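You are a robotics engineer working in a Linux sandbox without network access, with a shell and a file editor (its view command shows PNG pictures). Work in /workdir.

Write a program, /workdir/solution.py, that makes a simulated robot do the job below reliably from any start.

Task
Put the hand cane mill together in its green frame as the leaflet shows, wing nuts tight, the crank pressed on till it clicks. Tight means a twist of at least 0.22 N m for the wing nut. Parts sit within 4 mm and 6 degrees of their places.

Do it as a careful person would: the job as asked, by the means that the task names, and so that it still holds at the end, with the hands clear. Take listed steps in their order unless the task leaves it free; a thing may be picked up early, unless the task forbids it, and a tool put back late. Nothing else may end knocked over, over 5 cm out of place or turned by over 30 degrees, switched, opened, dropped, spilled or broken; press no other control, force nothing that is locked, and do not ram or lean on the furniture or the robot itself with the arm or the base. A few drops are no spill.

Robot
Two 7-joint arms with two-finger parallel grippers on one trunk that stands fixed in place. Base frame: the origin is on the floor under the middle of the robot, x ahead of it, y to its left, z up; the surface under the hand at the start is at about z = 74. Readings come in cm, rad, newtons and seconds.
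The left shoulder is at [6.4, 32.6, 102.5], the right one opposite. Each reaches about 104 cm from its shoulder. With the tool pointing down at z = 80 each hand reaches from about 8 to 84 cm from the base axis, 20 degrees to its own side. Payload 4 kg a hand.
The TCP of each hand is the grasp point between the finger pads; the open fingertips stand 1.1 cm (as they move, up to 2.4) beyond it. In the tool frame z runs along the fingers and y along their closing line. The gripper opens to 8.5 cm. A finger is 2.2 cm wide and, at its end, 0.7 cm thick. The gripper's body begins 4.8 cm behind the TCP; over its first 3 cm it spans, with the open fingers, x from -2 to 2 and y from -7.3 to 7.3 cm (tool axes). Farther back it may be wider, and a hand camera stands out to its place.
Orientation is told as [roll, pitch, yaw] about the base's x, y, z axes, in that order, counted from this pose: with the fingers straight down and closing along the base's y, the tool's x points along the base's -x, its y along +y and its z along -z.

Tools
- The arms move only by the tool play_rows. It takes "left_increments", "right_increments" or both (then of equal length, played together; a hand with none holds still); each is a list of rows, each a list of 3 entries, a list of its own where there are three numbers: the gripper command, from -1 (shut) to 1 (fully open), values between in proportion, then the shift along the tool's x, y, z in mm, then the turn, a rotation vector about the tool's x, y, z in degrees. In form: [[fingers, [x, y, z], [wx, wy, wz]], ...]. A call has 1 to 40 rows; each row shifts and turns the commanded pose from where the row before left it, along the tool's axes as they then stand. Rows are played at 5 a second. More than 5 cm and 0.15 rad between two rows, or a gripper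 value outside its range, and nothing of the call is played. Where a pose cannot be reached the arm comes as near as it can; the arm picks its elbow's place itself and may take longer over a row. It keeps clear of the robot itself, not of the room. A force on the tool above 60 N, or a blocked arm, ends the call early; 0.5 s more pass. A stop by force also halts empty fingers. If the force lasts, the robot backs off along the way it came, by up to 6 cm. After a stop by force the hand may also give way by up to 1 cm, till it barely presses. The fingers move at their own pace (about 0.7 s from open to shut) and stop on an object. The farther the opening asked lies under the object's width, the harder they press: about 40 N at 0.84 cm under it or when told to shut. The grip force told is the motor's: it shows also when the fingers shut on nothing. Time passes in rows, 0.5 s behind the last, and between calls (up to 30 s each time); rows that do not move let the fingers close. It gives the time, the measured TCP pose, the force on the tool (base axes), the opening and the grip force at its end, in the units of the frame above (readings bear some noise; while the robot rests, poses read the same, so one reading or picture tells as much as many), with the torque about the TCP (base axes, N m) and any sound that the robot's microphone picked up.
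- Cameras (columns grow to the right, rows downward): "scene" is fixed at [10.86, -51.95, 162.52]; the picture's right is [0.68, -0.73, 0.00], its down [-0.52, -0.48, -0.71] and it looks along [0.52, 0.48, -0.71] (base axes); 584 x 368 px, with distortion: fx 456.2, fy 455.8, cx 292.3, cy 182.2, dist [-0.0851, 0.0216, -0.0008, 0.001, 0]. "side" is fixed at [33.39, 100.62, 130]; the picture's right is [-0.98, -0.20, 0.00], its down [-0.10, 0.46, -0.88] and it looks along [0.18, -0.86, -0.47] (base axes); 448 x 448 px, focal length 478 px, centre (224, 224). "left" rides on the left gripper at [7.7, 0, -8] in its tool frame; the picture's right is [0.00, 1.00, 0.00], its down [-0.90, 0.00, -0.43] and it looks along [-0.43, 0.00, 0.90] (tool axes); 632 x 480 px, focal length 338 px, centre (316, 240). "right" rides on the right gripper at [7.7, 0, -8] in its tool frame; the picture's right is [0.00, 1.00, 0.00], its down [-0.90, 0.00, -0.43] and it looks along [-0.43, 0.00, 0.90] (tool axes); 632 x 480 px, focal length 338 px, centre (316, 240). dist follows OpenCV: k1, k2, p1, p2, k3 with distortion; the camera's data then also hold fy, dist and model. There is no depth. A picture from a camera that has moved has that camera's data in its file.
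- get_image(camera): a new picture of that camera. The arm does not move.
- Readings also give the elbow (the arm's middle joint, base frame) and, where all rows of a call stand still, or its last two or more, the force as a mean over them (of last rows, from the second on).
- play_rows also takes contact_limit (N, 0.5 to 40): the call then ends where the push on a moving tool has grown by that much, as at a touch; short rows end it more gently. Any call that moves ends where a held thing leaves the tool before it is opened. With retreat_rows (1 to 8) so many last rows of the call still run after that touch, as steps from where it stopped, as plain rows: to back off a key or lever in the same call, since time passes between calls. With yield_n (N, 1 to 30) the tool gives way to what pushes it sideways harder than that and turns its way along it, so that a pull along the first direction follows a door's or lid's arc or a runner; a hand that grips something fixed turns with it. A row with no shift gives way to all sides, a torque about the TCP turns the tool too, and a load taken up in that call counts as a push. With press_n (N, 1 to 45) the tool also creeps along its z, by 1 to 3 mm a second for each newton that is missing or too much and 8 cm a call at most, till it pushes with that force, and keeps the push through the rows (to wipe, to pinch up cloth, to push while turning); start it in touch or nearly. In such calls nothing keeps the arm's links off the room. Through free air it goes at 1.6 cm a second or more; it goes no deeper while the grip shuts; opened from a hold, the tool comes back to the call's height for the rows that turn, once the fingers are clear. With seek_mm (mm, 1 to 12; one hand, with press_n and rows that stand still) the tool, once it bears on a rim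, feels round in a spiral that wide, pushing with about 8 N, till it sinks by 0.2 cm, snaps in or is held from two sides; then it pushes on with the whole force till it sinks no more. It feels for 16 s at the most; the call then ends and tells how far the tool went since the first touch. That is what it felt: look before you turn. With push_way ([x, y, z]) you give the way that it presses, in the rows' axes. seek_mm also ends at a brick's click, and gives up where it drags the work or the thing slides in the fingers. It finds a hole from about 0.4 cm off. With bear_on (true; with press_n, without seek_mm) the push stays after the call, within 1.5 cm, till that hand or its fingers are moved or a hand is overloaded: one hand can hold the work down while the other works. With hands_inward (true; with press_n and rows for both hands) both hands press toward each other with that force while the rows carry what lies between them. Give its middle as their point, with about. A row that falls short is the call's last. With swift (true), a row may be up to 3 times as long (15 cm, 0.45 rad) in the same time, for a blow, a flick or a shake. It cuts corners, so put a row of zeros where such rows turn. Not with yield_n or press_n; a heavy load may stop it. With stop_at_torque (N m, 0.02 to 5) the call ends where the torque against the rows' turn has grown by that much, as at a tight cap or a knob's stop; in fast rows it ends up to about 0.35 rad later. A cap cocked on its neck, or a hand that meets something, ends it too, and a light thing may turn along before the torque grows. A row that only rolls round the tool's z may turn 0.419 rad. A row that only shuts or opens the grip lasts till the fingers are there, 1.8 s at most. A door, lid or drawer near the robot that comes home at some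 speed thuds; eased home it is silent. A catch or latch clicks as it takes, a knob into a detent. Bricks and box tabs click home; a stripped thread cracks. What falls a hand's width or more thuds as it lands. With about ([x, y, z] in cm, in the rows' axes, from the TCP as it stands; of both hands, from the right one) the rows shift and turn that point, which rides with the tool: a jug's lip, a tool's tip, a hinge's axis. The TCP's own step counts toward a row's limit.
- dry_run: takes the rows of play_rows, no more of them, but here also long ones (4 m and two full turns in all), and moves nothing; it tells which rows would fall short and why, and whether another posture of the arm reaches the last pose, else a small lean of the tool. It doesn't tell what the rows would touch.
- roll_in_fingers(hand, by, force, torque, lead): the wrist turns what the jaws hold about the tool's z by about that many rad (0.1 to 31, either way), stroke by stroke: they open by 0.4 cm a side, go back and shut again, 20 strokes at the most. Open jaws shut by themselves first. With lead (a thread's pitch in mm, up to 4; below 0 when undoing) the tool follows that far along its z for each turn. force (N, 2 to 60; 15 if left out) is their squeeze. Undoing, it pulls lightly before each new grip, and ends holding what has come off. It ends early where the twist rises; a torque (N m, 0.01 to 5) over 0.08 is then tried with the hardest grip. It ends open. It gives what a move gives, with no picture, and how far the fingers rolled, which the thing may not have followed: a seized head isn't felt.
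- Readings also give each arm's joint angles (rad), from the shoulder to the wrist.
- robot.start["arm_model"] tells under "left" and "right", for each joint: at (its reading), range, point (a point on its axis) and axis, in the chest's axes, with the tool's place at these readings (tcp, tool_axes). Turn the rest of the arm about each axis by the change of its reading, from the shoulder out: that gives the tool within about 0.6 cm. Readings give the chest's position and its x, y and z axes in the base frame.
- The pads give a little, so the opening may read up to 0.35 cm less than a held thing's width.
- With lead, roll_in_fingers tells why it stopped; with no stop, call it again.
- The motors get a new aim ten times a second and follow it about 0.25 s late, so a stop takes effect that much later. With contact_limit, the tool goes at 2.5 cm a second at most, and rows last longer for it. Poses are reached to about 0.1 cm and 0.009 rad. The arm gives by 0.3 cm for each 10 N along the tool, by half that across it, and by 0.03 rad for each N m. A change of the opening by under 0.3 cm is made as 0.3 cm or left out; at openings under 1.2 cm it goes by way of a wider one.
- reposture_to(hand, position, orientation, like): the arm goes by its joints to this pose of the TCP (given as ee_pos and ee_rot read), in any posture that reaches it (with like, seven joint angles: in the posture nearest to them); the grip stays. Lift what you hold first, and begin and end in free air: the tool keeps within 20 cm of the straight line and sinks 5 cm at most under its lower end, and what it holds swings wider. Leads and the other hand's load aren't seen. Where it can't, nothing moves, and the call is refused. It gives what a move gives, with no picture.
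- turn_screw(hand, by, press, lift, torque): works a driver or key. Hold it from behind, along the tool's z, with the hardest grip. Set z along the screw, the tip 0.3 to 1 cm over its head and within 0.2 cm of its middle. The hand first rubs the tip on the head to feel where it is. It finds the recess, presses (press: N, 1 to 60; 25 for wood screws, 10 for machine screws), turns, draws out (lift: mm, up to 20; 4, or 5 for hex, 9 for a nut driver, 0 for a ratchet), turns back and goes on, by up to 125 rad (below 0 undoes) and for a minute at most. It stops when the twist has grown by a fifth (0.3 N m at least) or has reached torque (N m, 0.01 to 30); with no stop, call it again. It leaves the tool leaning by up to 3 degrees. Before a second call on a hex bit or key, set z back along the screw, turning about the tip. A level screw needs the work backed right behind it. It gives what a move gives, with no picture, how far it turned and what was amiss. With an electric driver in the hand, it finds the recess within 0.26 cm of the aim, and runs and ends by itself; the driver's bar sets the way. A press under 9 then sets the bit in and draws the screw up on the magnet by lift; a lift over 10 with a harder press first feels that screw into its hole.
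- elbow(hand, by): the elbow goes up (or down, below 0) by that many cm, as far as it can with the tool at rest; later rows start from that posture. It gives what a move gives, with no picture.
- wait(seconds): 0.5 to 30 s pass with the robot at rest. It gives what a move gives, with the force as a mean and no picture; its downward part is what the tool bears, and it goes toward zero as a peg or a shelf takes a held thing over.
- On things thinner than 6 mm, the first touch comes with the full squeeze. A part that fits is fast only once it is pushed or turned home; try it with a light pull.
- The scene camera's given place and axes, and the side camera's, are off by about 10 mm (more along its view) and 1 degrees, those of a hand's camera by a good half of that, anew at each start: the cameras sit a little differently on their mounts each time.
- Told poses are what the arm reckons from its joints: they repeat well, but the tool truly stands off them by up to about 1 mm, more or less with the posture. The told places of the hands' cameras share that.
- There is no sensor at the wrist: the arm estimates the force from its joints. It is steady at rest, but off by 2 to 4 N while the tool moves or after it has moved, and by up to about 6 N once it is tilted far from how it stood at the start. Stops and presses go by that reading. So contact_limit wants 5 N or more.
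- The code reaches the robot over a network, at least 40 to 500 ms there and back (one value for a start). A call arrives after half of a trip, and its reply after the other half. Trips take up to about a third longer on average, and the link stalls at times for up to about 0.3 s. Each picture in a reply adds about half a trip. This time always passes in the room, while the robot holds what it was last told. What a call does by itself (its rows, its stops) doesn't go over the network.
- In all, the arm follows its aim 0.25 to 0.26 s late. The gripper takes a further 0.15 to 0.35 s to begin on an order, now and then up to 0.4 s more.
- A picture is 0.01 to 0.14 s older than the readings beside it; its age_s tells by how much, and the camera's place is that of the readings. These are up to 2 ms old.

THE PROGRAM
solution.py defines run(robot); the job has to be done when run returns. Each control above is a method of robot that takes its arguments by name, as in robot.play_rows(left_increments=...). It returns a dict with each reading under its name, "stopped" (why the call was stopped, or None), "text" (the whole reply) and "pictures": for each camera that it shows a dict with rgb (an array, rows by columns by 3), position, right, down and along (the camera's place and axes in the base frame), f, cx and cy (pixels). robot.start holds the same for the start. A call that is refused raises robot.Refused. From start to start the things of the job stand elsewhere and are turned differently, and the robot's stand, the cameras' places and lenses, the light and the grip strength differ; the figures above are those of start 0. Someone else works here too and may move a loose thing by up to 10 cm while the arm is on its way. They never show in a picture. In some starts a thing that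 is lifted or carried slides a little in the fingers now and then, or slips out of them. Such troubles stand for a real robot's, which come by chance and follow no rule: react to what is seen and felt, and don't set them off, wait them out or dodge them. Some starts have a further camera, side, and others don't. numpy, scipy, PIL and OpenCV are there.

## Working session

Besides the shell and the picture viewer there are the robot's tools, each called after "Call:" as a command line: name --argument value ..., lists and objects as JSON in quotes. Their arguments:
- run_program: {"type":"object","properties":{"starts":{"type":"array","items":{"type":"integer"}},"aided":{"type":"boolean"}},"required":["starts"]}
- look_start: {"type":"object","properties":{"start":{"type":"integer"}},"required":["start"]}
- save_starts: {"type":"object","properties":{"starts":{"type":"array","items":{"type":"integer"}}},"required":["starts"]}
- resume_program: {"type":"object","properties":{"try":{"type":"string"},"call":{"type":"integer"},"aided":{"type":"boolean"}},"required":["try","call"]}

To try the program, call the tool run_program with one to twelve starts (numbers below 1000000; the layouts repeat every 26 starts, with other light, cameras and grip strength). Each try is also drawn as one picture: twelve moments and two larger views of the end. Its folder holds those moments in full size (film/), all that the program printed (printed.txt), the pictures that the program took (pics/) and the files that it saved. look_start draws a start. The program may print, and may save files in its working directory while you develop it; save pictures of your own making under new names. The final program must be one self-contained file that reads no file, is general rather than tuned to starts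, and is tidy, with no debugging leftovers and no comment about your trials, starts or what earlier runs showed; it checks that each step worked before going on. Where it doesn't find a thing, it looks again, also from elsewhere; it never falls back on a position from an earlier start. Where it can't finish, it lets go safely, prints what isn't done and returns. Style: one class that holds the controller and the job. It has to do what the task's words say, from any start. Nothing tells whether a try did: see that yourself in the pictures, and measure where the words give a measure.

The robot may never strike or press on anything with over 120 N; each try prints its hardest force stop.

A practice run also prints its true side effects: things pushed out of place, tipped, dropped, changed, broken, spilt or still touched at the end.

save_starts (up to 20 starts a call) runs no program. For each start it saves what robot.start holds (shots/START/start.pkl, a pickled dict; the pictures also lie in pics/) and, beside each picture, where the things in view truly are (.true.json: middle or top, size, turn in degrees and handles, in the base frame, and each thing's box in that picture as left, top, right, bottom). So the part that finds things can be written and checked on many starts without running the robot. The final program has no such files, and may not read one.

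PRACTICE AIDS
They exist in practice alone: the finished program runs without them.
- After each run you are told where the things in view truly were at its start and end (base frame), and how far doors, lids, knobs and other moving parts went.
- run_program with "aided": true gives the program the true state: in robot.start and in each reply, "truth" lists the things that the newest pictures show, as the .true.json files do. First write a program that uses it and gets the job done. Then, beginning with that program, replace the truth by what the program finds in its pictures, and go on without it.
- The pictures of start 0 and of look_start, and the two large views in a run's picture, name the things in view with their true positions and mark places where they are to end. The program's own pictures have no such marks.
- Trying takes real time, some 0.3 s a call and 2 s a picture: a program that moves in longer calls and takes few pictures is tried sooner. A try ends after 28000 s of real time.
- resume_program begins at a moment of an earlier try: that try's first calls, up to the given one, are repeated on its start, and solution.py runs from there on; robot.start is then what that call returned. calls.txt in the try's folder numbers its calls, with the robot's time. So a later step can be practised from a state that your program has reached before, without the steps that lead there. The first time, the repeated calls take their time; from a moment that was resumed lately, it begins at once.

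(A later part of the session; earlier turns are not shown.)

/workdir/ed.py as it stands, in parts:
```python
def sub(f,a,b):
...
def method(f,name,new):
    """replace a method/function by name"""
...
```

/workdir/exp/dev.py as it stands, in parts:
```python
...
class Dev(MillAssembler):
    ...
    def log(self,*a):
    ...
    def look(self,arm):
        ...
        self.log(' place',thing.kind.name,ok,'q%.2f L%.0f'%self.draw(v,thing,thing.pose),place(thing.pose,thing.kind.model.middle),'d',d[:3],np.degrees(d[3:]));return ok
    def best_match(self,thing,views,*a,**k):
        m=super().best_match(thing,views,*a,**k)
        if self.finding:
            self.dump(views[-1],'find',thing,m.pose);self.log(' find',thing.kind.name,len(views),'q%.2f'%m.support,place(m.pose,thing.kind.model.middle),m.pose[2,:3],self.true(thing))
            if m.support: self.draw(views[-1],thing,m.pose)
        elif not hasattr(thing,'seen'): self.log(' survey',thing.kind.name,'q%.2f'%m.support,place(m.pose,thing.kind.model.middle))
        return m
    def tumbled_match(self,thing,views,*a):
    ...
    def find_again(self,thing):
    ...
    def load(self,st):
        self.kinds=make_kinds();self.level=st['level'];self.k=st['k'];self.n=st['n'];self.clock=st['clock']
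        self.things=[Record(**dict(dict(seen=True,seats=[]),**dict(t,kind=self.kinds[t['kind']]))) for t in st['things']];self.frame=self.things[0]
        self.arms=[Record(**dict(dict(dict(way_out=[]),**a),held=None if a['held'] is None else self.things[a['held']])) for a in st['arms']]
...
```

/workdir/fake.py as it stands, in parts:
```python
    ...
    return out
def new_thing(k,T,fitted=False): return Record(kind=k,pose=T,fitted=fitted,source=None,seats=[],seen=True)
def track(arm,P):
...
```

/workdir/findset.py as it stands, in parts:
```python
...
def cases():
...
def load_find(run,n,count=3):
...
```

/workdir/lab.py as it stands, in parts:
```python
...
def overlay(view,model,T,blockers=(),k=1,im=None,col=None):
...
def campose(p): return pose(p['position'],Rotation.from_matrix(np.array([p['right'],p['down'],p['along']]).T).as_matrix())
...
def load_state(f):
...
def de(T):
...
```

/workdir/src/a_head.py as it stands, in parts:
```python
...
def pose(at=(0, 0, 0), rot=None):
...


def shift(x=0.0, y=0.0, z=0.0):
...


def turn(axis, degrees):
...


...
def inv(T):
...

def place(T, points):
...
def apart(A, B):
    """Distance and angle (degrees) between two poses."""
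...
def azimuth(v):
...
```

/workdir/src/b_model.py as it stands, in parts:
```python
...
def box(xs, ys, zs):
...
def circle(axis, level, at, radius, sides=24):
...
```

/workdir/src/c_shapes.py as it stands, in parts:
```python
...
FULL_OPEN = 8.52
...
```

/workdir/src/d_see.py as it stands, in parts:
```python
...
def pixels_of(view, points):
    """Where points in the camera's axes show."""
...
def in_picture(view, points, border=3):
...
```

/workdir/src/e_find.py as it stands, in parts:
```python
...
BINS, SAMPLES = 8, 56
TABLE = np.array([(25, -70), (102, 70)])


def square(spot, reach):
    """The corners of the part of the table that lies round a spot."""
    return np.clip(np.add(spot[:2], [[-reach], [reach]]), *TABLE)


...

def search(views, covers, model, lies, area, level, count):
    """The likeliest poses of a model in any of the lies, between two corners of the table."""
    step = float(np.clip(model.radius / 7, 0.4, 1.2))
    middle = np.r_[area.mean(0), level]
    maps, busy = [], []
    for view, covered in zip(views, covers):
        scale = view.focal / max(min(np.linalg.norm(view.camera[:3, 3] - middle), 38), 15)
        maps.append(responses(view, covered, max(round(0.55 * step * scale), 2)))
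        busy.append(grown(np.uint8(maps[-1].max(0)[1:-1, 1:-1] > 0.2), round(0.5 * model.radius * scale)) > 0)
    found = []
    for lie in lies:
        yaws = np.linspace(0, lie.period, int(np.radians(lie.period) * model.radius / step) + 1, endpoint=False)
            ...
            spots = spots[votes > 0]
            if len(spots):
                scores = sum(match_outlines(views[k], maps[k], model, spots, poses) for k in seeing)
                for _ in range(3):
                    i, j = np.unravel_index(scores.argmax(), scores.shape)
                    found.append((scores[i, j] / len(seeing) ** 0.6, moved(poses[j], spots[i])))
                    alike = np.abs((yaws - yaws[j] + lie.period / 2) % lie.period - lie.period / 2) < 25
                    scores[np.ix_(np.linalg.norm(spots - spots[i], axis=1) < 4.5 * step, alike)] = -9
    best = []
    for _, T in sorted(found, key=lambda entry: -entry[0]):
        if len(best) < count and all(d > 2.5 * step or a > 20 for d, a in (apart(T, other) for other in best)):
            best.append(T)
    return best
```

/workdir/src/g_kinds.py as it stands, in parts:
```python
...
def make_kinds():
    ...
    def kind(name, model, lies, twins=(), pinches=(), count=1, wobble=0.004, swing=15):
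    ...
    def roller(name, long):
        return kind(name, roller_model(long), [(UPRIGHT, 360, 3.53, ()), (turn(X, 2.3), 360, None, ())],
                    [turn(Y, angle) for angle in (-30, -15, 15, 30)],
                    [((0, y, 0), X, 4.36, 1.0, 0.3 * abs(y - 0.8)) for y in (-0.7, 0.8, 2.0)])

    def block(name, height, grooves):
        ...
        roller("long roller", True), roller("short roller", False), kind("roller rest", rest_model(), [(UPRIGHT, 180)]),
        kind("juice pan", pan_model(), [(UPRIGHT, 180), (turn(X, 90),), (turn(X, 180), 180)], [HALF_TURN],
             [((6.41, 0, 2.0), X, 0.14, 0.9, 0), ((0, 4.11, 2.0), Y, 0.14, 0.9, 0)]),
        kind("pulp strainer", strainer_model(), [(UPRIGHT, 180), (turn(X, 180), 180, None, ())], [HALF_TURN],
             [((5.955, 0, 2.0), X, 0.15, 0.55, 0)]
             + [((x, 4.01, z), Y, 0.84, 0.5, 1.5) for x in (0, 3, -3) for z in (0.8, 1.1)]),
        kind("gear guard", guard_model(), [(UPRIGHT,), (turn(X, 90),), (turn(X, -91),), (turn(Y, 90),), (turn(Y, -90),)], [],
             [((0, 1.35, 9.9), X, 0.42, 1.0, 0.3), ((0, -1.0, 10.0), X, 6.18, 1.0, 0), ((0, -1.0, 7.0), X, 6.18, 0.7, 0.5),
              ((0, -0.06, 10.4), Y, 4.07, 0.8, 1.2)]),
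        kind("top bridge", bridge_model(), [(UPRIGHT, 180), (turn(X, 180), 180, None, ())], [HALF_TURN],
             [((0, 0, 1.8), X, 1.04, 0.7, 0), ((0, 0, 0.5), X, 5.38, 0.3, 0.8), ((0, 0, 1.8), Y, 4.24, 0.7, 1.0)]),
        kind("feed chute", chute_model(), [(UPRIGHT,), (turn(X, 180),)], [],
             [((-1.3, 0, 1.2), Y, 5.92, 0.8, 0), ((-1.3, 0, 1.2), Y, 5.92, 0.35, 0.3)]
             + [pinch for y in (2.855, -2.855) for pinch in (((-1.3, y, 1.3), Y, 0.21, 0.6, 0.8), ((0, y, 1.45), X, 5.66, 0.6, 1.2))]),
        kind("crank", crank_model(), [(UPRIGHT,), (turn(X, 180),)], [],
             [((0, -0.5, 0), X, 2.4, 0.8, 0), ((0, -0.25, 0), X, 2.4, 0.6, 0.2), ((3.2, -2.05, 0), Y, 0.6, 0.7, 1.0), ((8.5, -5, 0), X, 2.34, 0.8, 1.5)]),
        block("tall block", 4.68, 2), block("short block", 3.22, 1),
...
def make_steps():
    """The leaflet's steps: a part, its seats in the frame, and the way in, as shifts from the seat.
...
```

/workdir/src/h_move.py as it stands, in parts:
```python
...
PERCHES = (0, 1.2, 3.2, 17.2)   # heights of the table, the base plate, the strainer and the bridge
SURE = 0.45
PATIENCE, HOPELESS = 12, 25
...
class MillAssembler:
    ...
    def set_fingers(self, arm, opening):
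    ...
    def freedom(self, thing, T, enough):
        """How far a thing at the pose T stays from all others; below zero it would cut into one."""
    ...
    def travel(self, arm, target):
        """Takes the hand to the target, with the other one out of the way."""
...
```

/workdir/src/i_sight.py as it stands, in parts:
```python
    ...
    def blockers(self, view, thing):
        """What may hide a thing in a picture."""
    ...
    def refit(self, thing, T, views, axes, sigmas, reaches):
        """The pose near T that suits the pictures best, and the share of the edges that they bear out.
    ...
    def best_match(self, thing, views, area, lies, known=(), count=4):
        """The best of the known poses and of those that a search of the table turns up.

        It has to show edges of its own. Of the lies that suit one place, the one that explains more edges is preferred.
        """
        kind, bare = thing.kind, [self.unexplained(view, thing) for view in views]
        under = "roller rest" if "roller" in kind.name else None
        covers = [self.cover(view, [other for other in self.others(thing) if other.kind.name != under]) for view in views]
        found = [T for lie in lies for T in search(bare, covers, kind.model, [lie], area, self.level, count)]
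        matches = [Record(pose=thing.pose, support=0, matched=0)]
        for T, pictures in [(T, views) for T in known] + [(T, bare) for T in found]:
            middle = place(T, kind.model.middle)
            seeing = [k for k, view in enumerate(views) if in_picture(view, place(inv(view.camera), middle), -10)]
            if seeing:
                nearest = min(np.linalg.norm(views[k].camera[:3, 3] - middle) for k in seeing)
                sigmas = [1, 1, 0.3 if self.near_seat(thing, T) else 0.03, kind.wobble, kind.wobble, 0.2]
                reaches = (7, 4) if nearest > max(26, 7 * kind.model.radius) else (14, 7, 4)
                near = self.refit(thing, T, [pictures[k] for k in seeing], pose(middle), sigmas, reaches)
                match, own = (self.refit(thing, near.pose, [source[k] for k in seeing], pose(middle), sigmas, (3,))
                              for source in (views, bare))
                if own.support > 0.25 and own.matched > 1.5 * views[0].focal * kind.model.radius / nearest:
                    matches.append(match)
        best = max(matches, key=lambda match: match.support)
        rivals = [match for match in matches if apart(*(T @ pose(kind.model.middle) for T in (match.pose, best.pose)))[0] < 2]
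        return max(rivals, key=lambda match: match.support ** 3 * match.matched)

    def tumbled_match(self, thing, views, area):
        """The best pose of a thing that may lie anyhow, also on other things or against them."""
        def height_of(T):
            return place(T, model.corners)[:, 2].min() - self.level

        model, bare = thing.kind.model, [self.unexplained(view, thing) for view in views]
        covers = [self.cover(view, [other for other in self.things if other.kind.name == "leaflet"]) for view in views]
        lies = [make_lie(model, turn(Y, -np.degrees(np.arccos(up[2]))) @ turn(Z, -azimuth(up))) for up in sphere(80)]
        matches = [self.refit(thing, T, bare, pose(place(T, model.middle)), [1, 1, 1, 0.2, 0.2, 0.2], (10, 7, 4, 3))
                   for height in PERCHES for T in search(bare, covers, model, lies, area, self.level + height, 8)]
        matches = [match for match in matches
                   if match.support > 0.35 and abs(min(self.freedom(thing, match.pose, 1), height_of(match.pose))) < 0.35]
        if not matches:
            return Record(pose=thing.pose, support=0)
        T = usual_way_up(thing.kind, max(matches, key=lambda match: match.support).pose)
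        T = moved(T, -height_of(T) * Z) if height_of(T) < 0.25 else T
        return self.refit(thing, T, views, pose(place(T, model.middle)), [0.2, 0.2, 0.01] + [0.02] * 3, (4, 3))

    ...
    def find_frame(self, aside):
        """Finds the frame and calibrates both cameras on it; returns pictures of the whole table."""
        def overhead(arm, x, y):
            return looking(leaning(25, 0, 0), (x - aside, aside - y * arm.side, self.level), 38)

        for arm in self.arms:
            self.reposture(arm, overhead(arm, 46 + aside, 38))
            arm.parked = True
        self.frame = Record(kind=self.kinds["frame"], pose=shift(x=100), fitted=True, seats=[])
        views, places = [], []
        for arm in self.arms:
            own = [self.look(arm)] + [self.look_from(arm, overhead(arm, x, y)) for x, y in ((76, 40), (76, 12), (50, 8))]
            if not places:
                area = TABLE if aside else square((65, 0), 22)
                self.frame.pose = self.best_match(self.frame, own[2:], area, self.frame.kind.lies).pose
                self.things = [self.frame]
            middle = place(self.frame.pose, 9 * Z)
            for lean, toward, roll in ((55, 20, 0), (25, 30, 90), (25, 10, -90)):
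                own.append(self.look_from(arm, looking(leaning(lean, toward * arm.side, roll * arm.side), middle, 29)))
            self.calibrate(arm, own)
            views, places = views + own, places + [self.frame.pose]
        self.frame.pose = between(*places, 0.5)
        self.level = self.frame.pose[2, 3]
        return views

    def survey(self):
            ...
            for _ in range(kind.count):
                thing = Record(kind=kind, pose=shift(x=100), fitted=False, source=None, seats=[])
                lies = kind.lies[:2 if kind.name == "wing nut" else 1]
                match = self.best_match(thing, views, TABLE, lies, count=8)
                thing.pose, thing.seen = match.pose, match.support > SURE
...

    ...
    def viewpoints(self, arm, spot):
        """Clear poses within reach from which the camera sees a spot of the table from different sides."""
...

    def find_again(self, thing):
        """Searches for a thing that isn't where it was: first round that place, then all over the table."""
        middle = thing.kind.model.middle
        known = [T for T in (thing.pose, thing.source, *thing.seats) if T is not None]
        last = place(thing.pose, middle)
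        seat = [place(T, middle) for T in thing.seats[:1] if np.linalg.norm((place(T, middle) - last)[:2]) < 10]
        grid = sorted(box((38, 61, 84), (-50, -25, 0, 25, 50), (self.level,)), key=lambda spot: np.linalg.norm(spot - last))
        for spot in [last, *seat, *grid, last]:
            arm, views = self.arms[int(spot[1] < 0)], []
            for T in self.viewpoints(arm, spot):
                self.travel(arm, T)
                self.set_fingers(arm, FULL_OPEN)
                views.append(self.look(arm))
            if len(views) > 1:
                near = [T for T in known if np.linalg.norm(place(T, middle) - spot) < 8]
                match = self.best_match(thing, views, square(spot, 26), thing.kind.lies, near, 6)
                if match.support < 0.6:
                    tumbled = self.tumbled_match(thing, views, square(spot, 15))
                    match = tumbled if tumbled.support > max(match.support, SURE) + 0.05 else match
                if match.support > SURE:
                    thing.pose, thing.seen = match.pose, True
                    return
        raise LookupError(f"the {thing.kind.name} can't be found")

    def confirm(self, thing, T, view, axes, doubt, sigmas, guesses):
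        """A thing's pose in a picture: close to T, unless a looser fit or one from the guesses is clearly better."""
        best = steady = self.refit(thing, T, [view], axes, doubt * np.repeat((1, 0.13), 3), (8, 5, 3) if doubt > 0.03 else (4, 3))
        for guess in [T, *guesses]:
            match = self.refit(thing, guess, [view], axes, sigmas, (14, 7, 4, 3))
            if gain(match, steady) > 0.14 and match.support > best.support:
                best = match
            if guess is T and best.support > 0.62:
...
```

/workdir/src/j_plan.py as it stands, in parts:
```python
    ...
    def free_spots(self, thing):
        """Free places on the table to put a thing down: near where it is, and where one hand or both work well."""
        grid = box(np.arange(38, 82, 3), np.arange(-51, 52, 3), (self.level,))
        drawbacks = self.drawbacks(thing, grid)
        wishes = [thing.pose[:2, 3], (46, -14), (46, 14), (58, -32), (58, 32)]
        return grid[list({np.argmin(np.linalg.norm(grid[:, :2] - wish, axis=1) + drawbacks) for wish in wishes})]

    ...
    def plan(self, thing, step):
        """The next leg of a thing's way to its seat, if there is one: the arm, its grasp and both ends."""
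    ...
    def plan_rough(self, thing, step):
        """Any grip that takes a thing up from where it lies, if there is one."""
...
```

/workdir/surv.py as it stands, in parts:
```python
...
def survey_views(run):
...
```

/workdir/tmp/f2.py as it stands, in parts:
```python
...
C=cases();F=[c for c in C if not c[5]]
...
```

```bash
cd /workdir && python - <<'E'
import glob,re
for f in sorted(glob.glob('/workdir/runs/0[23]*/log.txt')):
    L=open(f).read().split('\n');plan=''
    for i,l in enumerate(L):
        if 'PLAN' in l: plan=l
        if ' rows ' in l and 'left the tool' in l:
            m=re.search(r'rows (\d+) (\{.*?\}) (\[.*?\])',l);row=re.search(r'row (\d+)',l).group(1)
            fd=[x for x in L[i:i+60] if re.search(r' (find|tumbled) ',x) and float(re.search(r'q(\d\.\d+)',x).group(1))>.45][:1]
            print(f.split('/')[-2],plan.split('PLAN')[1][:28],row+'/'+m.group(1),'feel' if len(m.group(2))>2 else '',m.group(3),re.sub(r'\s+',' ',fd[0].split(' q')[1][:50]) if fd else '')
E
```

```text
024_start0  feed chute right held w5.9  7/22  [50.67, 3.13, 89.44] 
026_start23  juice pan left held w0.1 co 5/25  [74.02, 34.81, 91.8] 0.81 [74.7 28.4 75.5] [-0. -0. -1.] [([74.6, 28.5,
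026_start3  wing nut right held w0.3 co 5/15  [56.01, -26.49, 92.65] 0.51 [ 55.95 -26.53 75.06] [0. 0. 1.] [([55.9, -2
026_start3  wing nut right held w0.3 co 9/15  [56.57, -24.42, 98.07] 0.54 [ 55.81 -26.46 75.06] [-0. 0. 1.] [([55.8,
026_start7  wing nut left held w0.3 cos 14/15 feel [62.56, 4.96, 95.67] 
030_start0  wing nut right  w3.4 cost10 1/1  [55.15, -28.12, 76.52] 0.60 [ 55.02 -28.65 74.66] [ 0.19 0.96 -0.19] []
031_start16  wing nut right held w3.4 co 4/40  [59.2, -26.05, 87.65] 
031_start2  tall block right held w2.1  5/29  [36.95, -17.83, 94.56] 0.66 [ 39.8 -21.41 75.53] [-1. -0. -0.] []
031_start23  short block left held w2.1  7/20  [53.66, -13.19, 99.03] 0.70 [ 59.95 -18.89 75.51] [-1. 0. 0.] []
033_start23  none wing nut 1/8  [45.72, -17.65, 78.5] 0.67 [55.34 19.44 74.6 ] [-0.19 0.96 -0.19] []
034_start33  juice pan left held w0.1 co 5/20  [70.3, 38.95, 92.23] 0.82 [76.34 37.52 75.55] [-0. -0. 1.] []
034_start33  short roller left held w4.4 6/20  [63.41, 38.61, 97.63] 0.70 [63.84 38.7 77.59] [0. 0. 1.] []
034_start33  tall block left held w2.1 c 5/17  [49.37, 21.22, 94.59] 0.76 [46.16 19.62 75.03] [0. 1. 0.] []
034_start33  tall block right  w2.1 cost 1/11 feel [62.97, -22.51, 82.23] 0.73 [ 62.95 -22.2 76.28] [-0. 0. 1.] []
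034_start33  gear guard right held w6.2  7/11  [69.7, -40.3, 107.31] 0.84 [ 77.99 -33.82 76.95] [ 1. 0. -0.] []
034_start42  wing nut right held w0.3 co 5/19  [46.62, -26.7, 94.44] 0.65 [ 46.57 -26.65 75.08] [-0. -0. 1.] []
034_start42  wing nut right held w0.3 co 12/12  [61.82, -16.47, 97.61] 0.58 [ 61.06 -21.28 75.08] [-0. -0. 1.] []
034_start49  pulp strainer left held w0. 9/9  [68.46, 49.53, 78.83] 0.78 [75.89 47.64 75.25] [0. 0.01 1. ] []
034_start49  pulp strainer left  w0.1 co 5/5 feel [72.93, 47.02, 79.82] 
034_start49  short roller left held w4.4 3/17  [60.26, 37.68, 86.33] 0.66 [60.31 37.51 77.5 ] [0. 0. 1.] []
034_start49  feed chute right held w5.7  3/10 feel [76.49, -32.11, 79.79] 0.86 [ 79.35 -30.46 75.02] [0. 0. 1.] []
035_start28  short block right held w2.1 14/20  [54.4, -25.8, 97.72] 0.67 [ 51.37 -33.64 75.58] [-0. -0. 1.] []
035_start39  tall block right held w2.1  16/40  [45.39, 13.34, 98.89] 0.82 [40.7 15.28 76.36] [-0. -0. 1.] []
```

```bash
cd /workdir && cat > tmp/g3.py <<'E'
from lab import *
import json
for run in ('035_start36','035_start28','034_start42','034_start49'):
    fs=sorted(glob.glob('runs/'+run+'/pics/*.json'),key=lambda f:int(f.split('/')[-1].split('_')[0]));fs=[f for f in fs if '/000_' not in f and 'true' not in f][:14]
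    out=[]
    for f,rng in ((fs[0],range(80,2,-1)),(fs[7],range(550,629))):
        p=json.load(open(f));im=cv2.GaussianBlur(cv2.imread(f[:-4]+'png').astype(float),(0,0),1);row=im[160]
        u=max(rng,key=lambda u:np.abs(row[u+1]-row[u-1]).sum());C=campose(p);d=C[:3,:3]@[(u-p['cx'])/p['f'],(160-p['cy'])/p['f'],1]
        out.append((C[:3,3]+d*(74-C[2,3])/d[2]).round(1))
    print(run,out)
E
python -c "exec(open('tmp/g3.py').read())"; cat findset.py; cat tmp/f2.py; cat tmp/s3.py
```

```text
035_start36 [array([54.9, 73.3, 74. ]), array([ 55. , -72.5,  74. ])]
035_start28 [array([54.9, 64.9, 74. ]), array([ 54.9, -67.2,  74. ])]
034_start42 [array([54.9, 69.4, 74. ]), array([ 54.9, -72.7,  74. ])]
034_start49 [array([54.9, 68.1, 74. ]), array([ 55.1, -72.8,  74. ])]
from lab import *
import json,re,os
def cases():
    out=[]
    for run in sorted(glob.glob('runs/0[23]*_start*')):
        if not os.path.exists(run+'/log.txt'): continue
        L=open(run+'/log.txt').read().split('\n')
        for i,l in enumerate(L):
            g=re.match(r'(\d+) t\d+  find (.*?) (\d) q([\d.]+) \[(.*?)\]',l)
            if g and os.path.exists(run+'/v%04d_find.pkl'%int(g[1])):
                nxt=next((x for x in L[i+1:] if re.search(r'  find | place |TROUBLE',x)),'')
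                out.append((run,int(g[1]),g[2],int(g[3]),float(g[4]),' True ' in nxt))
    return out
def load_find(run,n,count=3):
    m,v,th,d=load_dump(run+'/v%04d_find.pkl'%n);m.level=d['level'];mount=inv(v.tool)@v.camera
    fs=sorted([f for f in glob.glob(run+'/pics/*.json') if 'true' not in f and ('left' in f or 'right' in f)],key=lambda f:int(f.split('/')[-1].split('_')[0]))
    ps=[json.load(open(f)) for f in fs];c=[k for k,p in enumerate(ps) if unlike(campose(p)@inv(MOUNT),v.tool)<.02]
    k=min(c,key=lambda k:np.abs(cv2.imread(fs[k][:-4]+'png')[...,::-1].astype(int)-v.rgb).mean())
    views=[]
    for j in range(k-count+1,k+1):
        p=ps[j];T=campose(p)@inv(MOUNT)
        views.append(make_view(cv2.imread(fs[j][:-4]+'png')[...,::-1].copy(),p['f'],(p['cx'],p['cy']),tool=T,camera=T@mount,fingers=v.fingers))
    th.seats=[m.frame.pose@s@tw for st in make_steps() if st.name==th.kind.name for s in st.seats for tw in th.kind.twins];th.source=None
    return m,views,th,d
from findset import *
import sys
C=cases();F=[c for c in C if not c[5]]
sel=[c for c in F if c[0].endswith('034_start28')][:6]+[c for c in F if c[0].endswith('034_start36')][:1]+[c for c in F if c[0].endswith('031_start16')][:36:9]+[c for c in F if c[0].endswith('031_start5') and c[2]=='wing nut'][:2]+[c for c in F if c[0].endswith('031_start2') and c[2]=='crank'][:3]+[c for c in C if c[5] and c[0][5:8] in('034','031')][::3]
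for c in sel[int(sys.argv[1])::2]:
    m,views,th,d=load_find(c[0],c[1],c[3]);v=views[0].camera;spot=(v[:3,3]+v[:3,2]*(m.level-v[2,3])/v[2,2])[:2]
    t=time.process_time();a=m.best_match(th,views,square(spot,26),th.kind.lies,[],6);b=m.tumbled_match(th,views,square(spot,15)) if a.support<.6 else a
    print(c[0][5:],c[1],c[2],c[5],'was %.2f'%c[4],place(d['before'],th.kind.model.middle).round(0),'| %.2f'%a.support,place(a.pose,th.kind.model.middle).round(1) if a.support else '','| %.2f'%b.support,place(b.pose,th.kind.model.middle).round(1) if b.support and b is not a else '','cpu%.0f'%(time.process_time()-t),flush=True)
from surv import *
import sys
runs=[r for r in sorted(glob.glob('runs/0[23]*_start*')) if len(glob.glob(r+'/pics/0[0-5]*.png'))>=18 and int(r[5:8])>=20 and 'CAL' in open(r+'/log.txt').read()]
seen=set();sel=[]
for r in runs[::-1]:
    s=r.split('start')[1]
    if s not in seen: seen.add(s);sel.append(r)
for r in sel[int(sys.argv[1])::2]:
    m,views,tr=survey_views(r);m.find_frame=lambda a:views;m.find_again=lambda t:None
    t=time.process_time();m.survey();bad=[];sup=[]
    for th in m.things[2:]:
        w=th.kind.name.split();c=place(th.pose,th.kind.model.middle);d=[np.linalg.norm((c-x['centre'])[:2]) for x in tr if all(k in x['name'] for k in w)]
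        if not th.seen or d and min(d)>1.5: bad.append((th.kind.name,th.seen,c.round(0),round(min(d),1)))
    print(r,'cpu%.0f'%(time.process_time()-t),bad,flush=True)
```

```bash
cd /workdir && export OMP_NUM_THREADS=1; cat > tmp/g3.py <<'E'
from surv import *
ims=[]
for run in ('035_start36','035_start28','034_start42','034_start49'):
    m,views,tr=survey_views('runs/'+run)
    row=[]
    for k in (0,1,7,8):
        v=views[k];im=v.rgb.copy()
        for y in (-70,70):
            P=place(inv(v.camera),box(np.arange(24,108,1.),(y,),(m.level,)))
            for p in pixels_of(v,P[in_picture(v,P)]): cv2.circle(im,tuple(p.astype(int)),2,(255,0,0),-1)
        P=place(inv(v.camera),box((23.5,107),np.arange(-70,70,1.),(m.level,)))
        for p in pixels_of(v,P[in_picture(v,P)]): cv2.circle(im,tuple(p.astype(int)),2,(255,0,0),-1)
        row.append(cv2.resize(im,None,fx=.6,fy=.6))
    ims.append(np.hstack(row))
cv2.imwrite('tmp/a.jpg',np.vstack(ims)[...,::-1])
E
python -c "exec(open('tmp/g3.py').read())"
```

```text
(no output)
```

View /workdir/tmp/a.jpg

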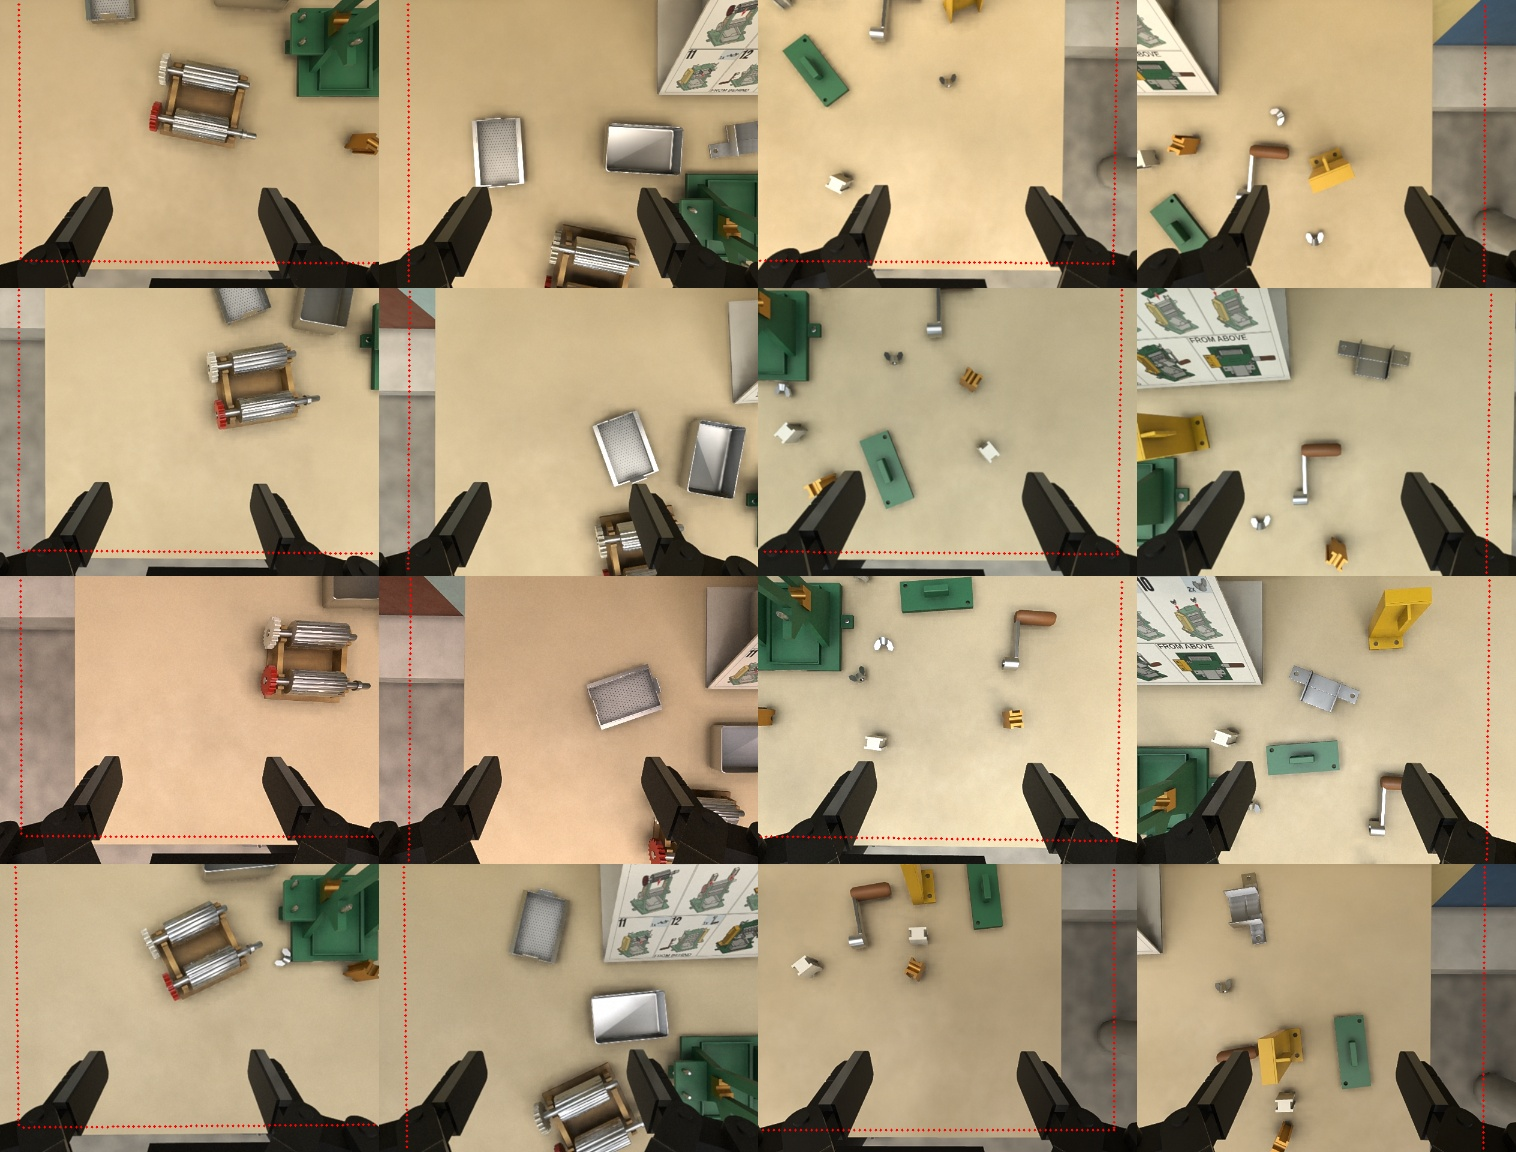

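```bash
cd /workdir && cp -r src old/src_035 && cat ed.py && python - <<'E'
from ed import *
sub('e_find','''TABLE = np.array([(25, -70), (102, 70)])


def square(spot, reach):
    """The corners of the part of the table that lies round a spot."""
    return np.clip(np.add(spot[:2], [[-reach], [reach]]), *TABLE)
''','''TABLE = np.array([(-40.5, -68.5), (40, 68.5)])   # two corners, from the frame that is bolted to it, a little inside its edges


def square(spot, reach):
    return np.add(spot[:2], [[-reach], [reach]])
''')
sub('e_find','''def search(views, covers, model, lies, area, level, count):
    """The likeliest poses of a model in any of the lies, between two corners of the table."""''','''def search(views, covers, model, lies, area, level):
    """Poses of a model in any of the lies, between two corners of the table; the likeliest come first."""''')
sub('e_find','''    best = []
    for _, T in sorted(found, key=lambda entry: -entry[0]):
        if len(best) < count and all(d > 2.5 * step or a > 20 for d, a in (apart(T, other) for other in best)):
            best.append(T)
    return best
''','''    return [T for _, T in sorted(found, key=lambda entry: -entry[0])]
''')
sub('e_find','''    step = float(np.clip(model.radius / 7, 0.4, 1.2))
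    middle''','''    step, middle = search_step(model), np.r_[area.mean(0), level]
    #''')
sub('e_find','''
    # = np.r_[area.mean(0), level]''','')
sub('e_find','''def search(views''','''def search_step(model):
    return float(np.clip(model.radius / 7, 0.4, 1.2))


def search(views''')
sub('i_sight','''    def best_match(self''','''    def on_table(self, thing, T):
        corners = place(T, thing.kind.model.corners)[:, :2] - self.frame.pose[:2, 3]
        return not thing.kind.pinches or ((corners > TABLE[0]) & (corners < TABLE[1])).all()

    def shortlist(self, thing, poses, count):
        """The first few of the poses that lie on the table and differ from each other."""
        near, picked = 2.5 * search_step(thing.kind.model), []
        for T in poses:
            if len(picked) < count and self.on_table(thing, T) and all(d > near or a > 20 for d, a in (apart(T, S) for S in picked)):
                picked.append(T)
        return picked

    def best_match(self''')
sub('i_sight','''        found = [T for lie in lies for T in search(bare, covers, kind.model, [lie], area, self.level, count)]''',
'''        found = [T for lie in lies for T in self.shortlist(thing, search(bare, covers, kind.model, [lie], area, self.level), count)]''')
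sub('i_sight','''                if own.support > 0.25 and own.matched > 1.5 * views[0].focal * kind.model.radius / nearest:
''','''                apparent = views[0].focal * kind.model.radius / nearest
                if own.support > 0.25 and own.matched > 1.5 * apparent and self.on_table(thing, match.pose):
''')
sub('i_sight','''    def tumbled_match(self, thing, views, area):''','''    def tumbled_match(self, thing, views, area, known):''')
sub('i_sight','''        matches = [self.refit(thing, T, bare, pose(place(T, model.middle)), [1, 1, 1, 0.2, 0.2, 0.2], (10, 7, 4, 3))
                   for height in PERCHES for T in search(bare, covers, model, lies, area, self.level + height, 8)]
        matches = [match for match in matches
                   if match.support > 0.35 and abs(min(self.freedom(thing, match.pose, 1), height_of(match.pose))) < 0.35]
''','''        found = [T for height in PERCHES for T in self.shortlist(thing, search(bare, covers, model, lies, area, self.level + height), 8)]
        found += [pose(place(T, model.middle)) @ turn(Z, heading) @ turn(X, 15) @ turn(Z, -heading) @ pose(-place(T, model.middle)) @ T
                  for T in known for heading in range(0, 360, 60)]
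        matches = [self.refit(thing, T, bare, pose(place(T, model.middle)), [1, 1, 1, 0.2, 0.2, 0.2], (10, 7, 4, 3)) for T in found]
        matches = [match for match in matches if match.support > 0.35 and self.on_table(thing, match.pose)
                   and abs(min(self.freedom(thing, match.pose, 1), height_of(match.pose))) < 0.35]
''')
sub('i_sight','''area = TABLE if aside else square((65, 0), 22)''','''area = square((65, 0), 40 if aside else 22)''')
sub('i_sight','''match = self.best_match(thing, views, TABLE, lies, count=8)''','''match = self.best_match(thing, views, self.frame.pose[:2, 3] + TABLE, lies, count=8)''')
sub('i_sight','''fitted=False, source=None, seats=[])''','''fitted=False, source=None, seats=[], searches=0)''')
method('i_sight','find_again','''    def find_again(self, thing):
        """Searches for a thing that isn't where it was: first round that place, then all over the table.

        If the finds keep coming to nothing, the search goes on till it has a very sure one or has been everywhere.
        """
        middle = thing.kind.model.middle
        known = [T for T in (thing.pose, thing.source, *thing.seats) if T is not None]
        last = place(thing.pose, middle)
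        seat = [place(T, middle) for T in thing.seats[:1] if np.linalg.norm((place(T, middle) - last)[:2]) < 10]
        grid = place(shift(*self.frame.pose[:3, 3]), box((-26, -3, 20), (-50, -25, 0, 25, 50), (0,)))
        thing.searches += 1
        best = Record(support=0)
        for spot in [last, *seat, *sorted(grid, key=lambda spot: np.linalg.norm(spot - last)), last]:
            arm, views = self.arms[int(spot[1] < 0)], []
            for T in self.viewpoints(arm, spot):
                self.travel(arm, T)
                self.set_fingers(arm, FULL_OPEN)
                views.append(self.look(arm))
            if len(views) > 1:
                near = [T for T in known if np.linalg.norm(place(T, middle) - spot) < 8]
                match = self.best_match(thing, views, square(spot, 26), thing.kind.lies, near, 6)
                if match.support < VERY_SURE:
                    tumbled = self.tumbled_match(thing, views, square(spot, 15), [match.pose] * bool(match.support))
                    match = tumbled if tumbled.support > max(match.support, SURE) + 0.05 else match
                best = max(best, match, key=lambda match: match.support)
                if best.support > (SURE if thing.searches % 4 else VERY_SURE):
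                    break
        if best.support <= SURE:
            raise LookupError(f"the {thing.kind.name} can't be found")
        thing.pose, thing.seen = best.pose, True
''')
sub('h_move','SURE = 0.45','SURE, VERY_SURE = 0.45, 0.6')
sub('j_plan','''        grid = box(np.arange(38, 82, 3), np.arange(-51, 52, 3), (self.level,))
''','''        grid = box(np.arange(38, 82, 3), np.arange(-51, 52, 3), (self.level,))
        grid = grid[np.abs(grid[:, 1] - self.frame.pose[1, 3]) < TABLE[1, 1] - 12]
''')
sub('g_kinds','''for y in (-0.7, 0.8, 2.0)])''','''for y in (-0.7, 0.8, 2.0)]
                    + [((0, 5.81, 0), X, 1.18, 0.6, 8)])''')
sub('g_kinds','''              ((0, -0.06, 10.4), Y, 4.07, 0.8, 1.2)]),''','''              ((0, -0.06, 10.4), Y, 4.07, 0.8, 1.2)] + [((x, -1.3, z), X, 0.28, 0.7, 4) for x in (2.95, -2.95) for z in (3, 7)]),''')
E
sed -i 's/dict(seen=True,seats=\[\])/dict(seen=True,seats=[],searches=0)/' exp/dev.py; sed -i 's/seats=\[\],seen=True)/seats=[],seen=True,searches=0)/' fake.py; sed -i 's/square(spot,15)) if/square(spot,15),[a.pose]*bool(a.support)) if/' tmp/f2.py; sed -n '/^def search(/,/found = \[\]/p' src/e_find.py
cat > tmp/f5.py <<'E'
from findset import *
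C=[c for c in cases() if c[0].endswith('035_start28') and c[2]=='gear guard' and c[4]>0][:5]
for c in C:
    m,views,th,d=load_find(c[0],c[1],c[3]);v=views[0].camera;spot=(v[:3,3]+v[:3,2]*(m.level-v[2,3])/v[2,2])[:2]
    t=time.process_time();a=m.best_match(th,views,square(spot,26),th.kind.lies,[],6);b=m.tumbled_match(th,views,square(spot,15),[a.pose]*bool(a.support))
    print(c[0][5:],c[1],c[2],'was %.2f'%c[4],'| %.2f'%a.support,place(a.pose,th.kind.model.middle).round(1),a.pose[2,:3].round(2),'| %.2f'%b.support,place(b.pose,th.kind.model.middle).round(1),b.pose[2,:3].round(2),'free %.2f'%m.freedom(th,b.pose,1),'cpu%.0f'%(time.process_time()-t),flush=True)
E
export OMP_NUM_THREADS=1; python -c "exec(open('tmp/f5.py').read())"
```

```text
def sub(f,a,b):
    f='/workdir/src/'+f+'.py' if '/' not in f else f
    s=open(f).read();assert s.count(a)==1,(f,a,s.count(a));open(f,'w').write(s.replace(a,b))
def method(f,name,new):
    """replace a method/function by name"""
    import re
    f='/workdir/src/'+f+'.py' if '/' not in f else f
    s=open(f).read();m=re.search(r'^( *)def '+name+r'\(',s,re.M);assert m,name
    ind=m.group(1);rest=s[m.end():];e=re.search(r'\n+(?= {0,%d}[^ \n])'%len(ind),rest)
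    end=m.end()+(e.start() if e else len(rest.rstrip('\n')))
    open(f,'w').write(s[:m.start()]+new.strip('\n')+s[end:])
def search(views, covers, model, lies, area, level):
    """Poses of a model in any of the lies, between two corners of the table; the likeliest come first."""
    step, middle = search_step(model), np.r_[area.mean(0), level]
    maps, busy = [], []
    for view, covered in zip(views, covers):
        scale = view.focal / max(min(np.linalg.norm(view.camera[:3, 3] - middle), 38), 15)
        maps.append(responses(view, covered, max(round(0.55 * step * scale), 2)))
        busy.append(grown(np.uint8(maps[-1].max(0)[1:-1, 1:-1] > 0.2), round(0.5 * model.radius * scale)) > 0)
    found = []
035_start28 325 gear guard was 0.41 | 0.41 [81.8 -2.  76.1] [-0.   -1.   -0.02] | 0.43 [81.2 -1.6 78.4] [-0.99 -0.1   0.12] free -0.04 cpu23
035_start28 352 gear guard was 0.43 | 0.44 [80.3 -2.3 77.1] [ 1.    0.01 -0.  ] | 0.44 [80.3 -1.9 79.2] [ 0.91  0.08 -0.41] free 0.99 cpu12
035_start28 361 gear guard was 0.48 | 0.47 [81.  -1.8 76.1] [ 0.01 -1.   -0.02] | 0.00 [ 75.7 -15.9  79.5] [0. 0. 1.] free 1.00 cpu28
035_start28 370 gear guard was 0.41 | 0.42 [80.8 -2.9 77.1] [1.   0.02 0.  ] | 0.51 [81.6 -1.6 77.7] [ 0.95 -0.28 -0.13] free 0.42 cpu14
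035_start28 385 gear guard was 0.51 | 0.51 [80.8 -1.9 76.1] [ 0.   -1.   -0.02] | 0.00 [81.  -1.8 77.1] [1. 0. 0.] free -0.08 cpu14
```

```bash
cd /workdir && cat > tmp/f6.py <<'E'
from findset import *
m,views,th,d=load_find('runs/035_start28',325,3)
m2,v2,_,_=load_find('runs/035_start28',361,3);views=views+v2
model=th.kind.model;res=[]
for roll in range(0,360,15):
  for flip in (0,180):
    for z in (76.6,77.3):
      T=shift(81.5,-2,z)@turn(Z,flip+0)@turn(Y,roll)@turn(X,90)@pose(-model.middle)
      r=m.refit(th,T,views,pose(place(T,model.middle)),[1,1,1,.2,.2,.2],(14,10,7,4,3));res.append(r)
res.sort(key=lambda r:-r.support)
for r in res[:6]: print('%.2f'%r.support,place(r.pose,model.middle).round(1),r.pose[2,:3].round(2),'free %.2f'%m.freedom(th,r.pose,2),'h %.2f'%(place(r.pose,model.corners)[:,2].min()-m.level))
print([ (t.kind.name,t.pose[:3,3],azimuth(t.pose[:3,0])) for t in m.things[1:2]])
L=m.things[1]
ims=[]
for v in views:
    im=overlay(v,model,inv(v.camera)@res[0].pose,m.blockers(v,th));im=overlay(v,L.kind.model,inv(v.camera)@L.pose,[],im=im,col=(255,0,255));ims.append(im)
cv2.imwrite('tmp/a.jpg',np.vstack([np.hstack(ims[:3]),np.hstack(ims[3:])])[...,::-1])
E
python -c "exec(open('tmp/f6.py').read())"
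```

```text
0.74 [82.2 -1.6 76.9] [ 0.77 -0.63 -0.12] free -0.38 h -0.22
0.73 [82.2 -1.6 76.9] [ 0.77 -0.63 -0.12] free -0.38 h -0.22
0.73 [82.2 -1.7 76.9] [ 0.77 -0.63 -0.12] free -0.38 h -0.22
0.73 [82.2 -1.7 76.9] [ 0.77 -0.63 -0.12] free -0.38 h -0.22
0.73 [82.2 -1.6 76.9] [ 0.77 -0.63 -0.12] free -0.38 h -0.22
0.73 [82.2 -1.7 76.9] [ 0.77 -0.63 -0.12] free -0.38 h -0.22
[('leaflet', array([ 83.844, -12.747,  74.142]), np.float64(4.142051621178905))]
```

View /workdir/tmp/a.jpg

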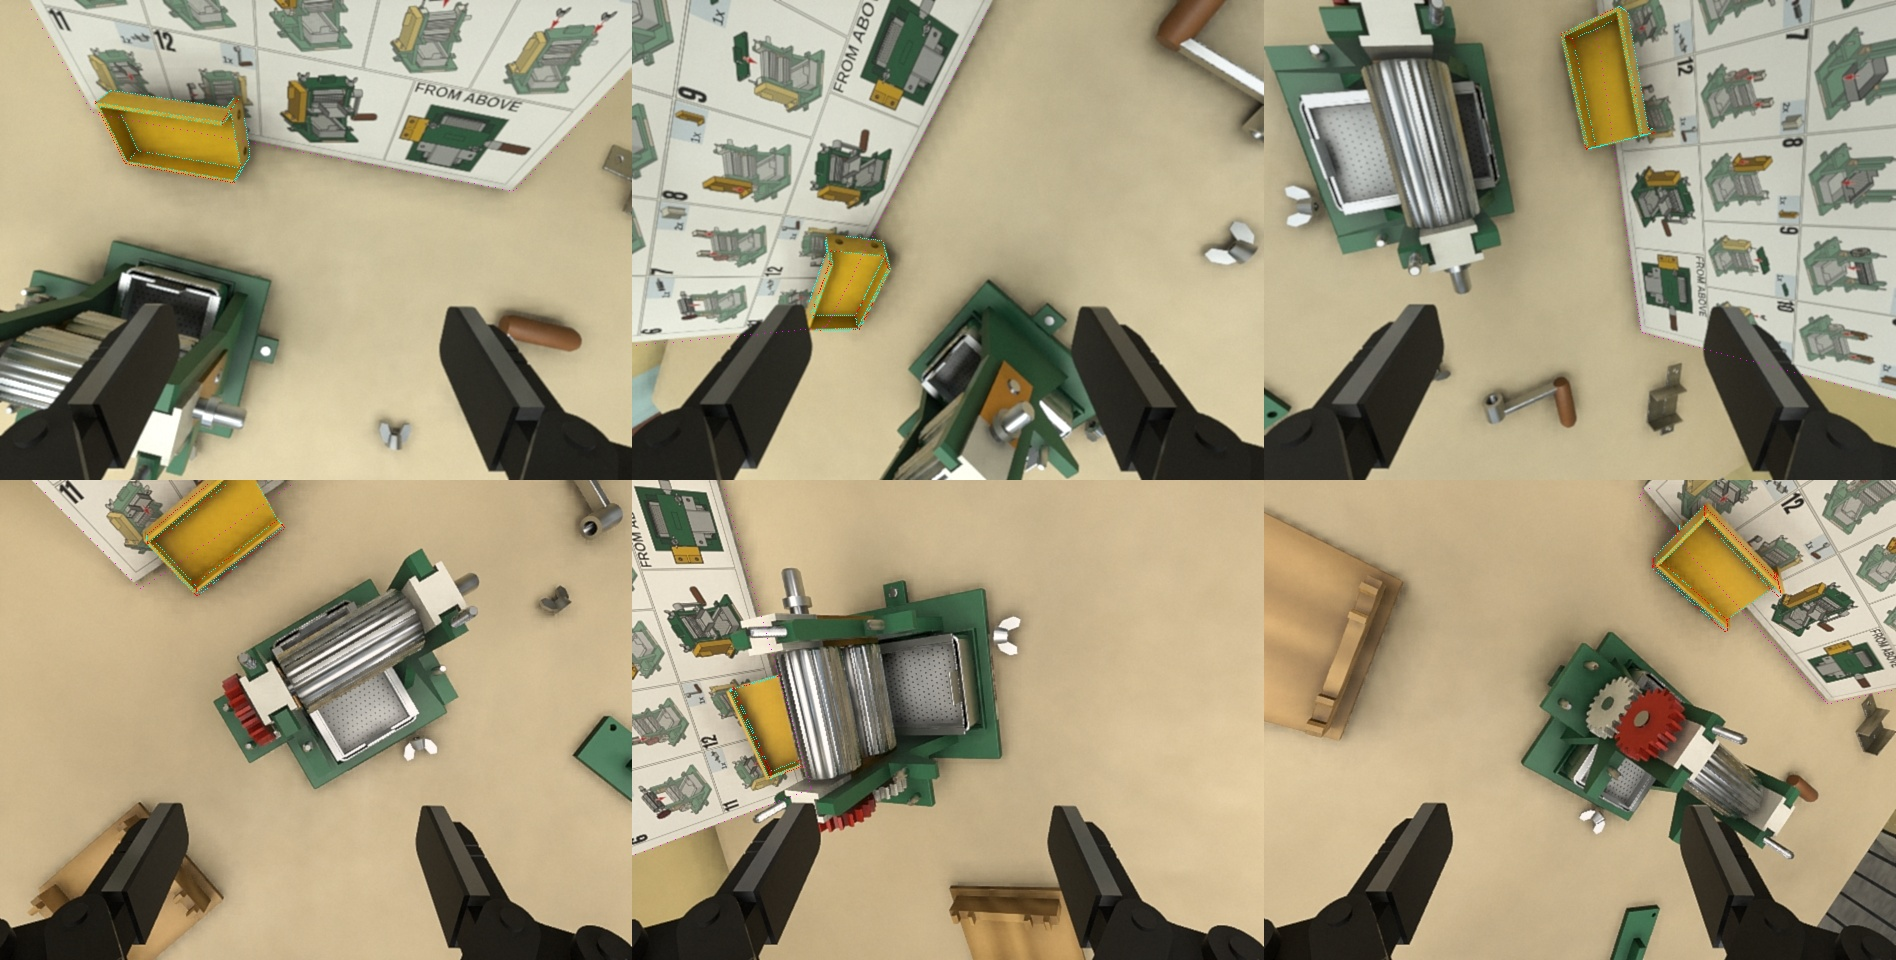

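```bash
cd /workdir && python - <<'E'
from ed import *
sub('i_sight','''        found += [pose(place(T, model.middle)) @ turn(Z, heading) @ turn(X, 15) @ turn(Z, -heading) @ pose(-place(T, model.middle)) @ T
                  for T in known for heading in range(0, 360, 60)]
''','''        found += [pose(place(T, model.middle), (turn(Z, yaw) @ T @ turn(axis, tilt))[:3, :3]) @ pose(-model.middle)
                  for T, yaw, axis, tilt in itertools.product(known, (0, 180), (X, Y, Z), (-45, -20, 20, 45))]
''')
sub('i_sight','''and abs(min(self.freedom(thing, match.pose, 1), height_of(match.pose))) < 0.35]''','''and abs(min(self.freedom(thing, match.pose, 1), height_of(match.pose))) < 0.25 + 0.05 * model.radius]''')
sub('i_sight','''[1, 1, 1, 0.2, 0.2, 0.2], (10, 7, 4, 3)) for T in found]''','''[1, 1, 1, 0.2, 0.2, 0.2], (12, 9, 7, 4, 3)) for T in found]''')
E
export OMP_NUM_THREADS=1; python -c "exec(open('tmp/f5.py').read())"
```

```text
035_start28 325 gear guard was 0.41 | 0.41 [81.8 -2.  76.1] [-0.   -1.   -0.02] | 0.77 [82.1 -1.7 77.1] [ 0.78 -0.62 -0.12] free -0.23 cpu26
035_start28 352 gear guard was 0.43 | 0.44 [80.3 -2.3 77.1] [ 1.    0.01 -0.  ] | 0.87 [82.3 -1.6 77.1] [ 0.77 -0.62 -0.12] free -0.40 cpu13
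035_start28 361 gear guard was 0.48 | 0.47 [81.  -1.8 76.1] [ 0.01 -1.   -0.02] | 0.00 [ 75.7 -15.9  79.5] [0. 0. 1.] free 1.00 cpu30
035_start28 370 gear guard was 0.41 | 0.42 [80.8 -2.9 77.1] [1.   0.02 0.  ] | 0.76 [82.1 -1.7 77.1] [ 0.77 -0.62 -0.12] free -0.25 cpu15
035_start28 385 gear guard was 0.51 | 0.51 [80.8 -1.9 76.1] [ 0.   -1.   -0.02] | 0.77 [81.4 -2.  76.6] [ 0.43 -0.9  -0.13] free -0.28 cpu16
```

```bash
cd /workdir && sed -n 20,40p lab.py; ls runs/035_start28/s03[0-3]*.pkl runs/035_start47/s01[0-9]*.pkl | tr '\n' ' '; cat > tmp/f7.py <<'E'
from findset import *
for run,n,s,k in (('runs/035_start28',325,'s0314',8),('runs/035_start47',185,'s0111',2)):
    m,views,th,d=load_find(run,n,3);v=views[0].camera;spot=(v[:3,3]+v[:3,2]*(m.level-v[2,3])/v[2,2])[:2]
    a=m.best_match(th,views,square(spot,26),th.kind.lies,[],6)
    if a.support<.55: a=m.tumbled_match(th,views,square(spot,15),[a.pose])
    idx=[t is th for t in m.things].index(True)
    M=load_state(run+'/'+s+'.pkl');M=M[0] if isinstance(M,tuple) else M;t=M.things[idx];t.pose=a.pose;M.setbacks=[]
    for arm in M.arms: arm.held=None
    step=make_steps()[k];t0=time.process_time();leg=M.plan(t,step)
    print(run,leg and (leg.arm.name,leg.grasp.width,leg.cost,leg.legs,de(t.pose@leg.grasp.tool)),time.process_time()-t0)
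    leg=M.plan_rough(t,step);print('rough',leg and (leg.arm.name,leg.grasp.width,de(t.pose@leg.grasp.tool)))
E
export OMP_NUM_THREADS=1; python -c "exec(open('tmp/f7.py').read())"
```

```text
    return m,v,m.things[d['thing']],d
def load_state(f):
    global _K
    _K=_K or make_kinds();st=pickle.load(open(f,'rb'))
    m=MillAssembler.__new__(MillAssembler);m.kinds=_K;m.level=st['level'];m.k=st['k']
    m.things=[Record(**dict(dict(seen=True,seats=[]),**dict(t,kind=_K[t['kind']]))) for t in st['things']];m.frame=m.things[0]
    m.arms=[Record(**dict(a,held=None if a['held'] is None else m.things[a['held']])) for a in st['arms']]
    return m
def de(T):
    z=T[:3,2];return 'lean%.0f@%.0f cam%.0f'%(np.degrees(np.arccos(-z[2].clip(-1,1))),np.degrees(np.arctan2(z[1],z[0])),np.degrees(np.arctan2(T[1,0],T[0,0])))
runs/035_start28/s0309.pkl runs/035_start28/s0315.pkl runs/035_start47/s0106.pkl runs/035_start47/s0112.pkl runs/035_start47/s0186.pkl runs/035_start47/s0196.pkl Traceback (most recent call last):
  File "<string>", line 1, in <module>
    exec(open('tmp/f7.py').read())
    ~~~~^^^^^^^^^^^^^^^^^^^^^^^^^^
  File "<string>", line 7, in <module>
  File "/workdir/lab.py", line 23, in load_state
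    _K=_K or make_kinds();st=pickle.load(open(f,'rb'))
                                         ~~~~^^^^^^^^
FileNotFoundError: [Errno 2] No such file or directory: 'runs/035_start28/s0314.pkl'
```

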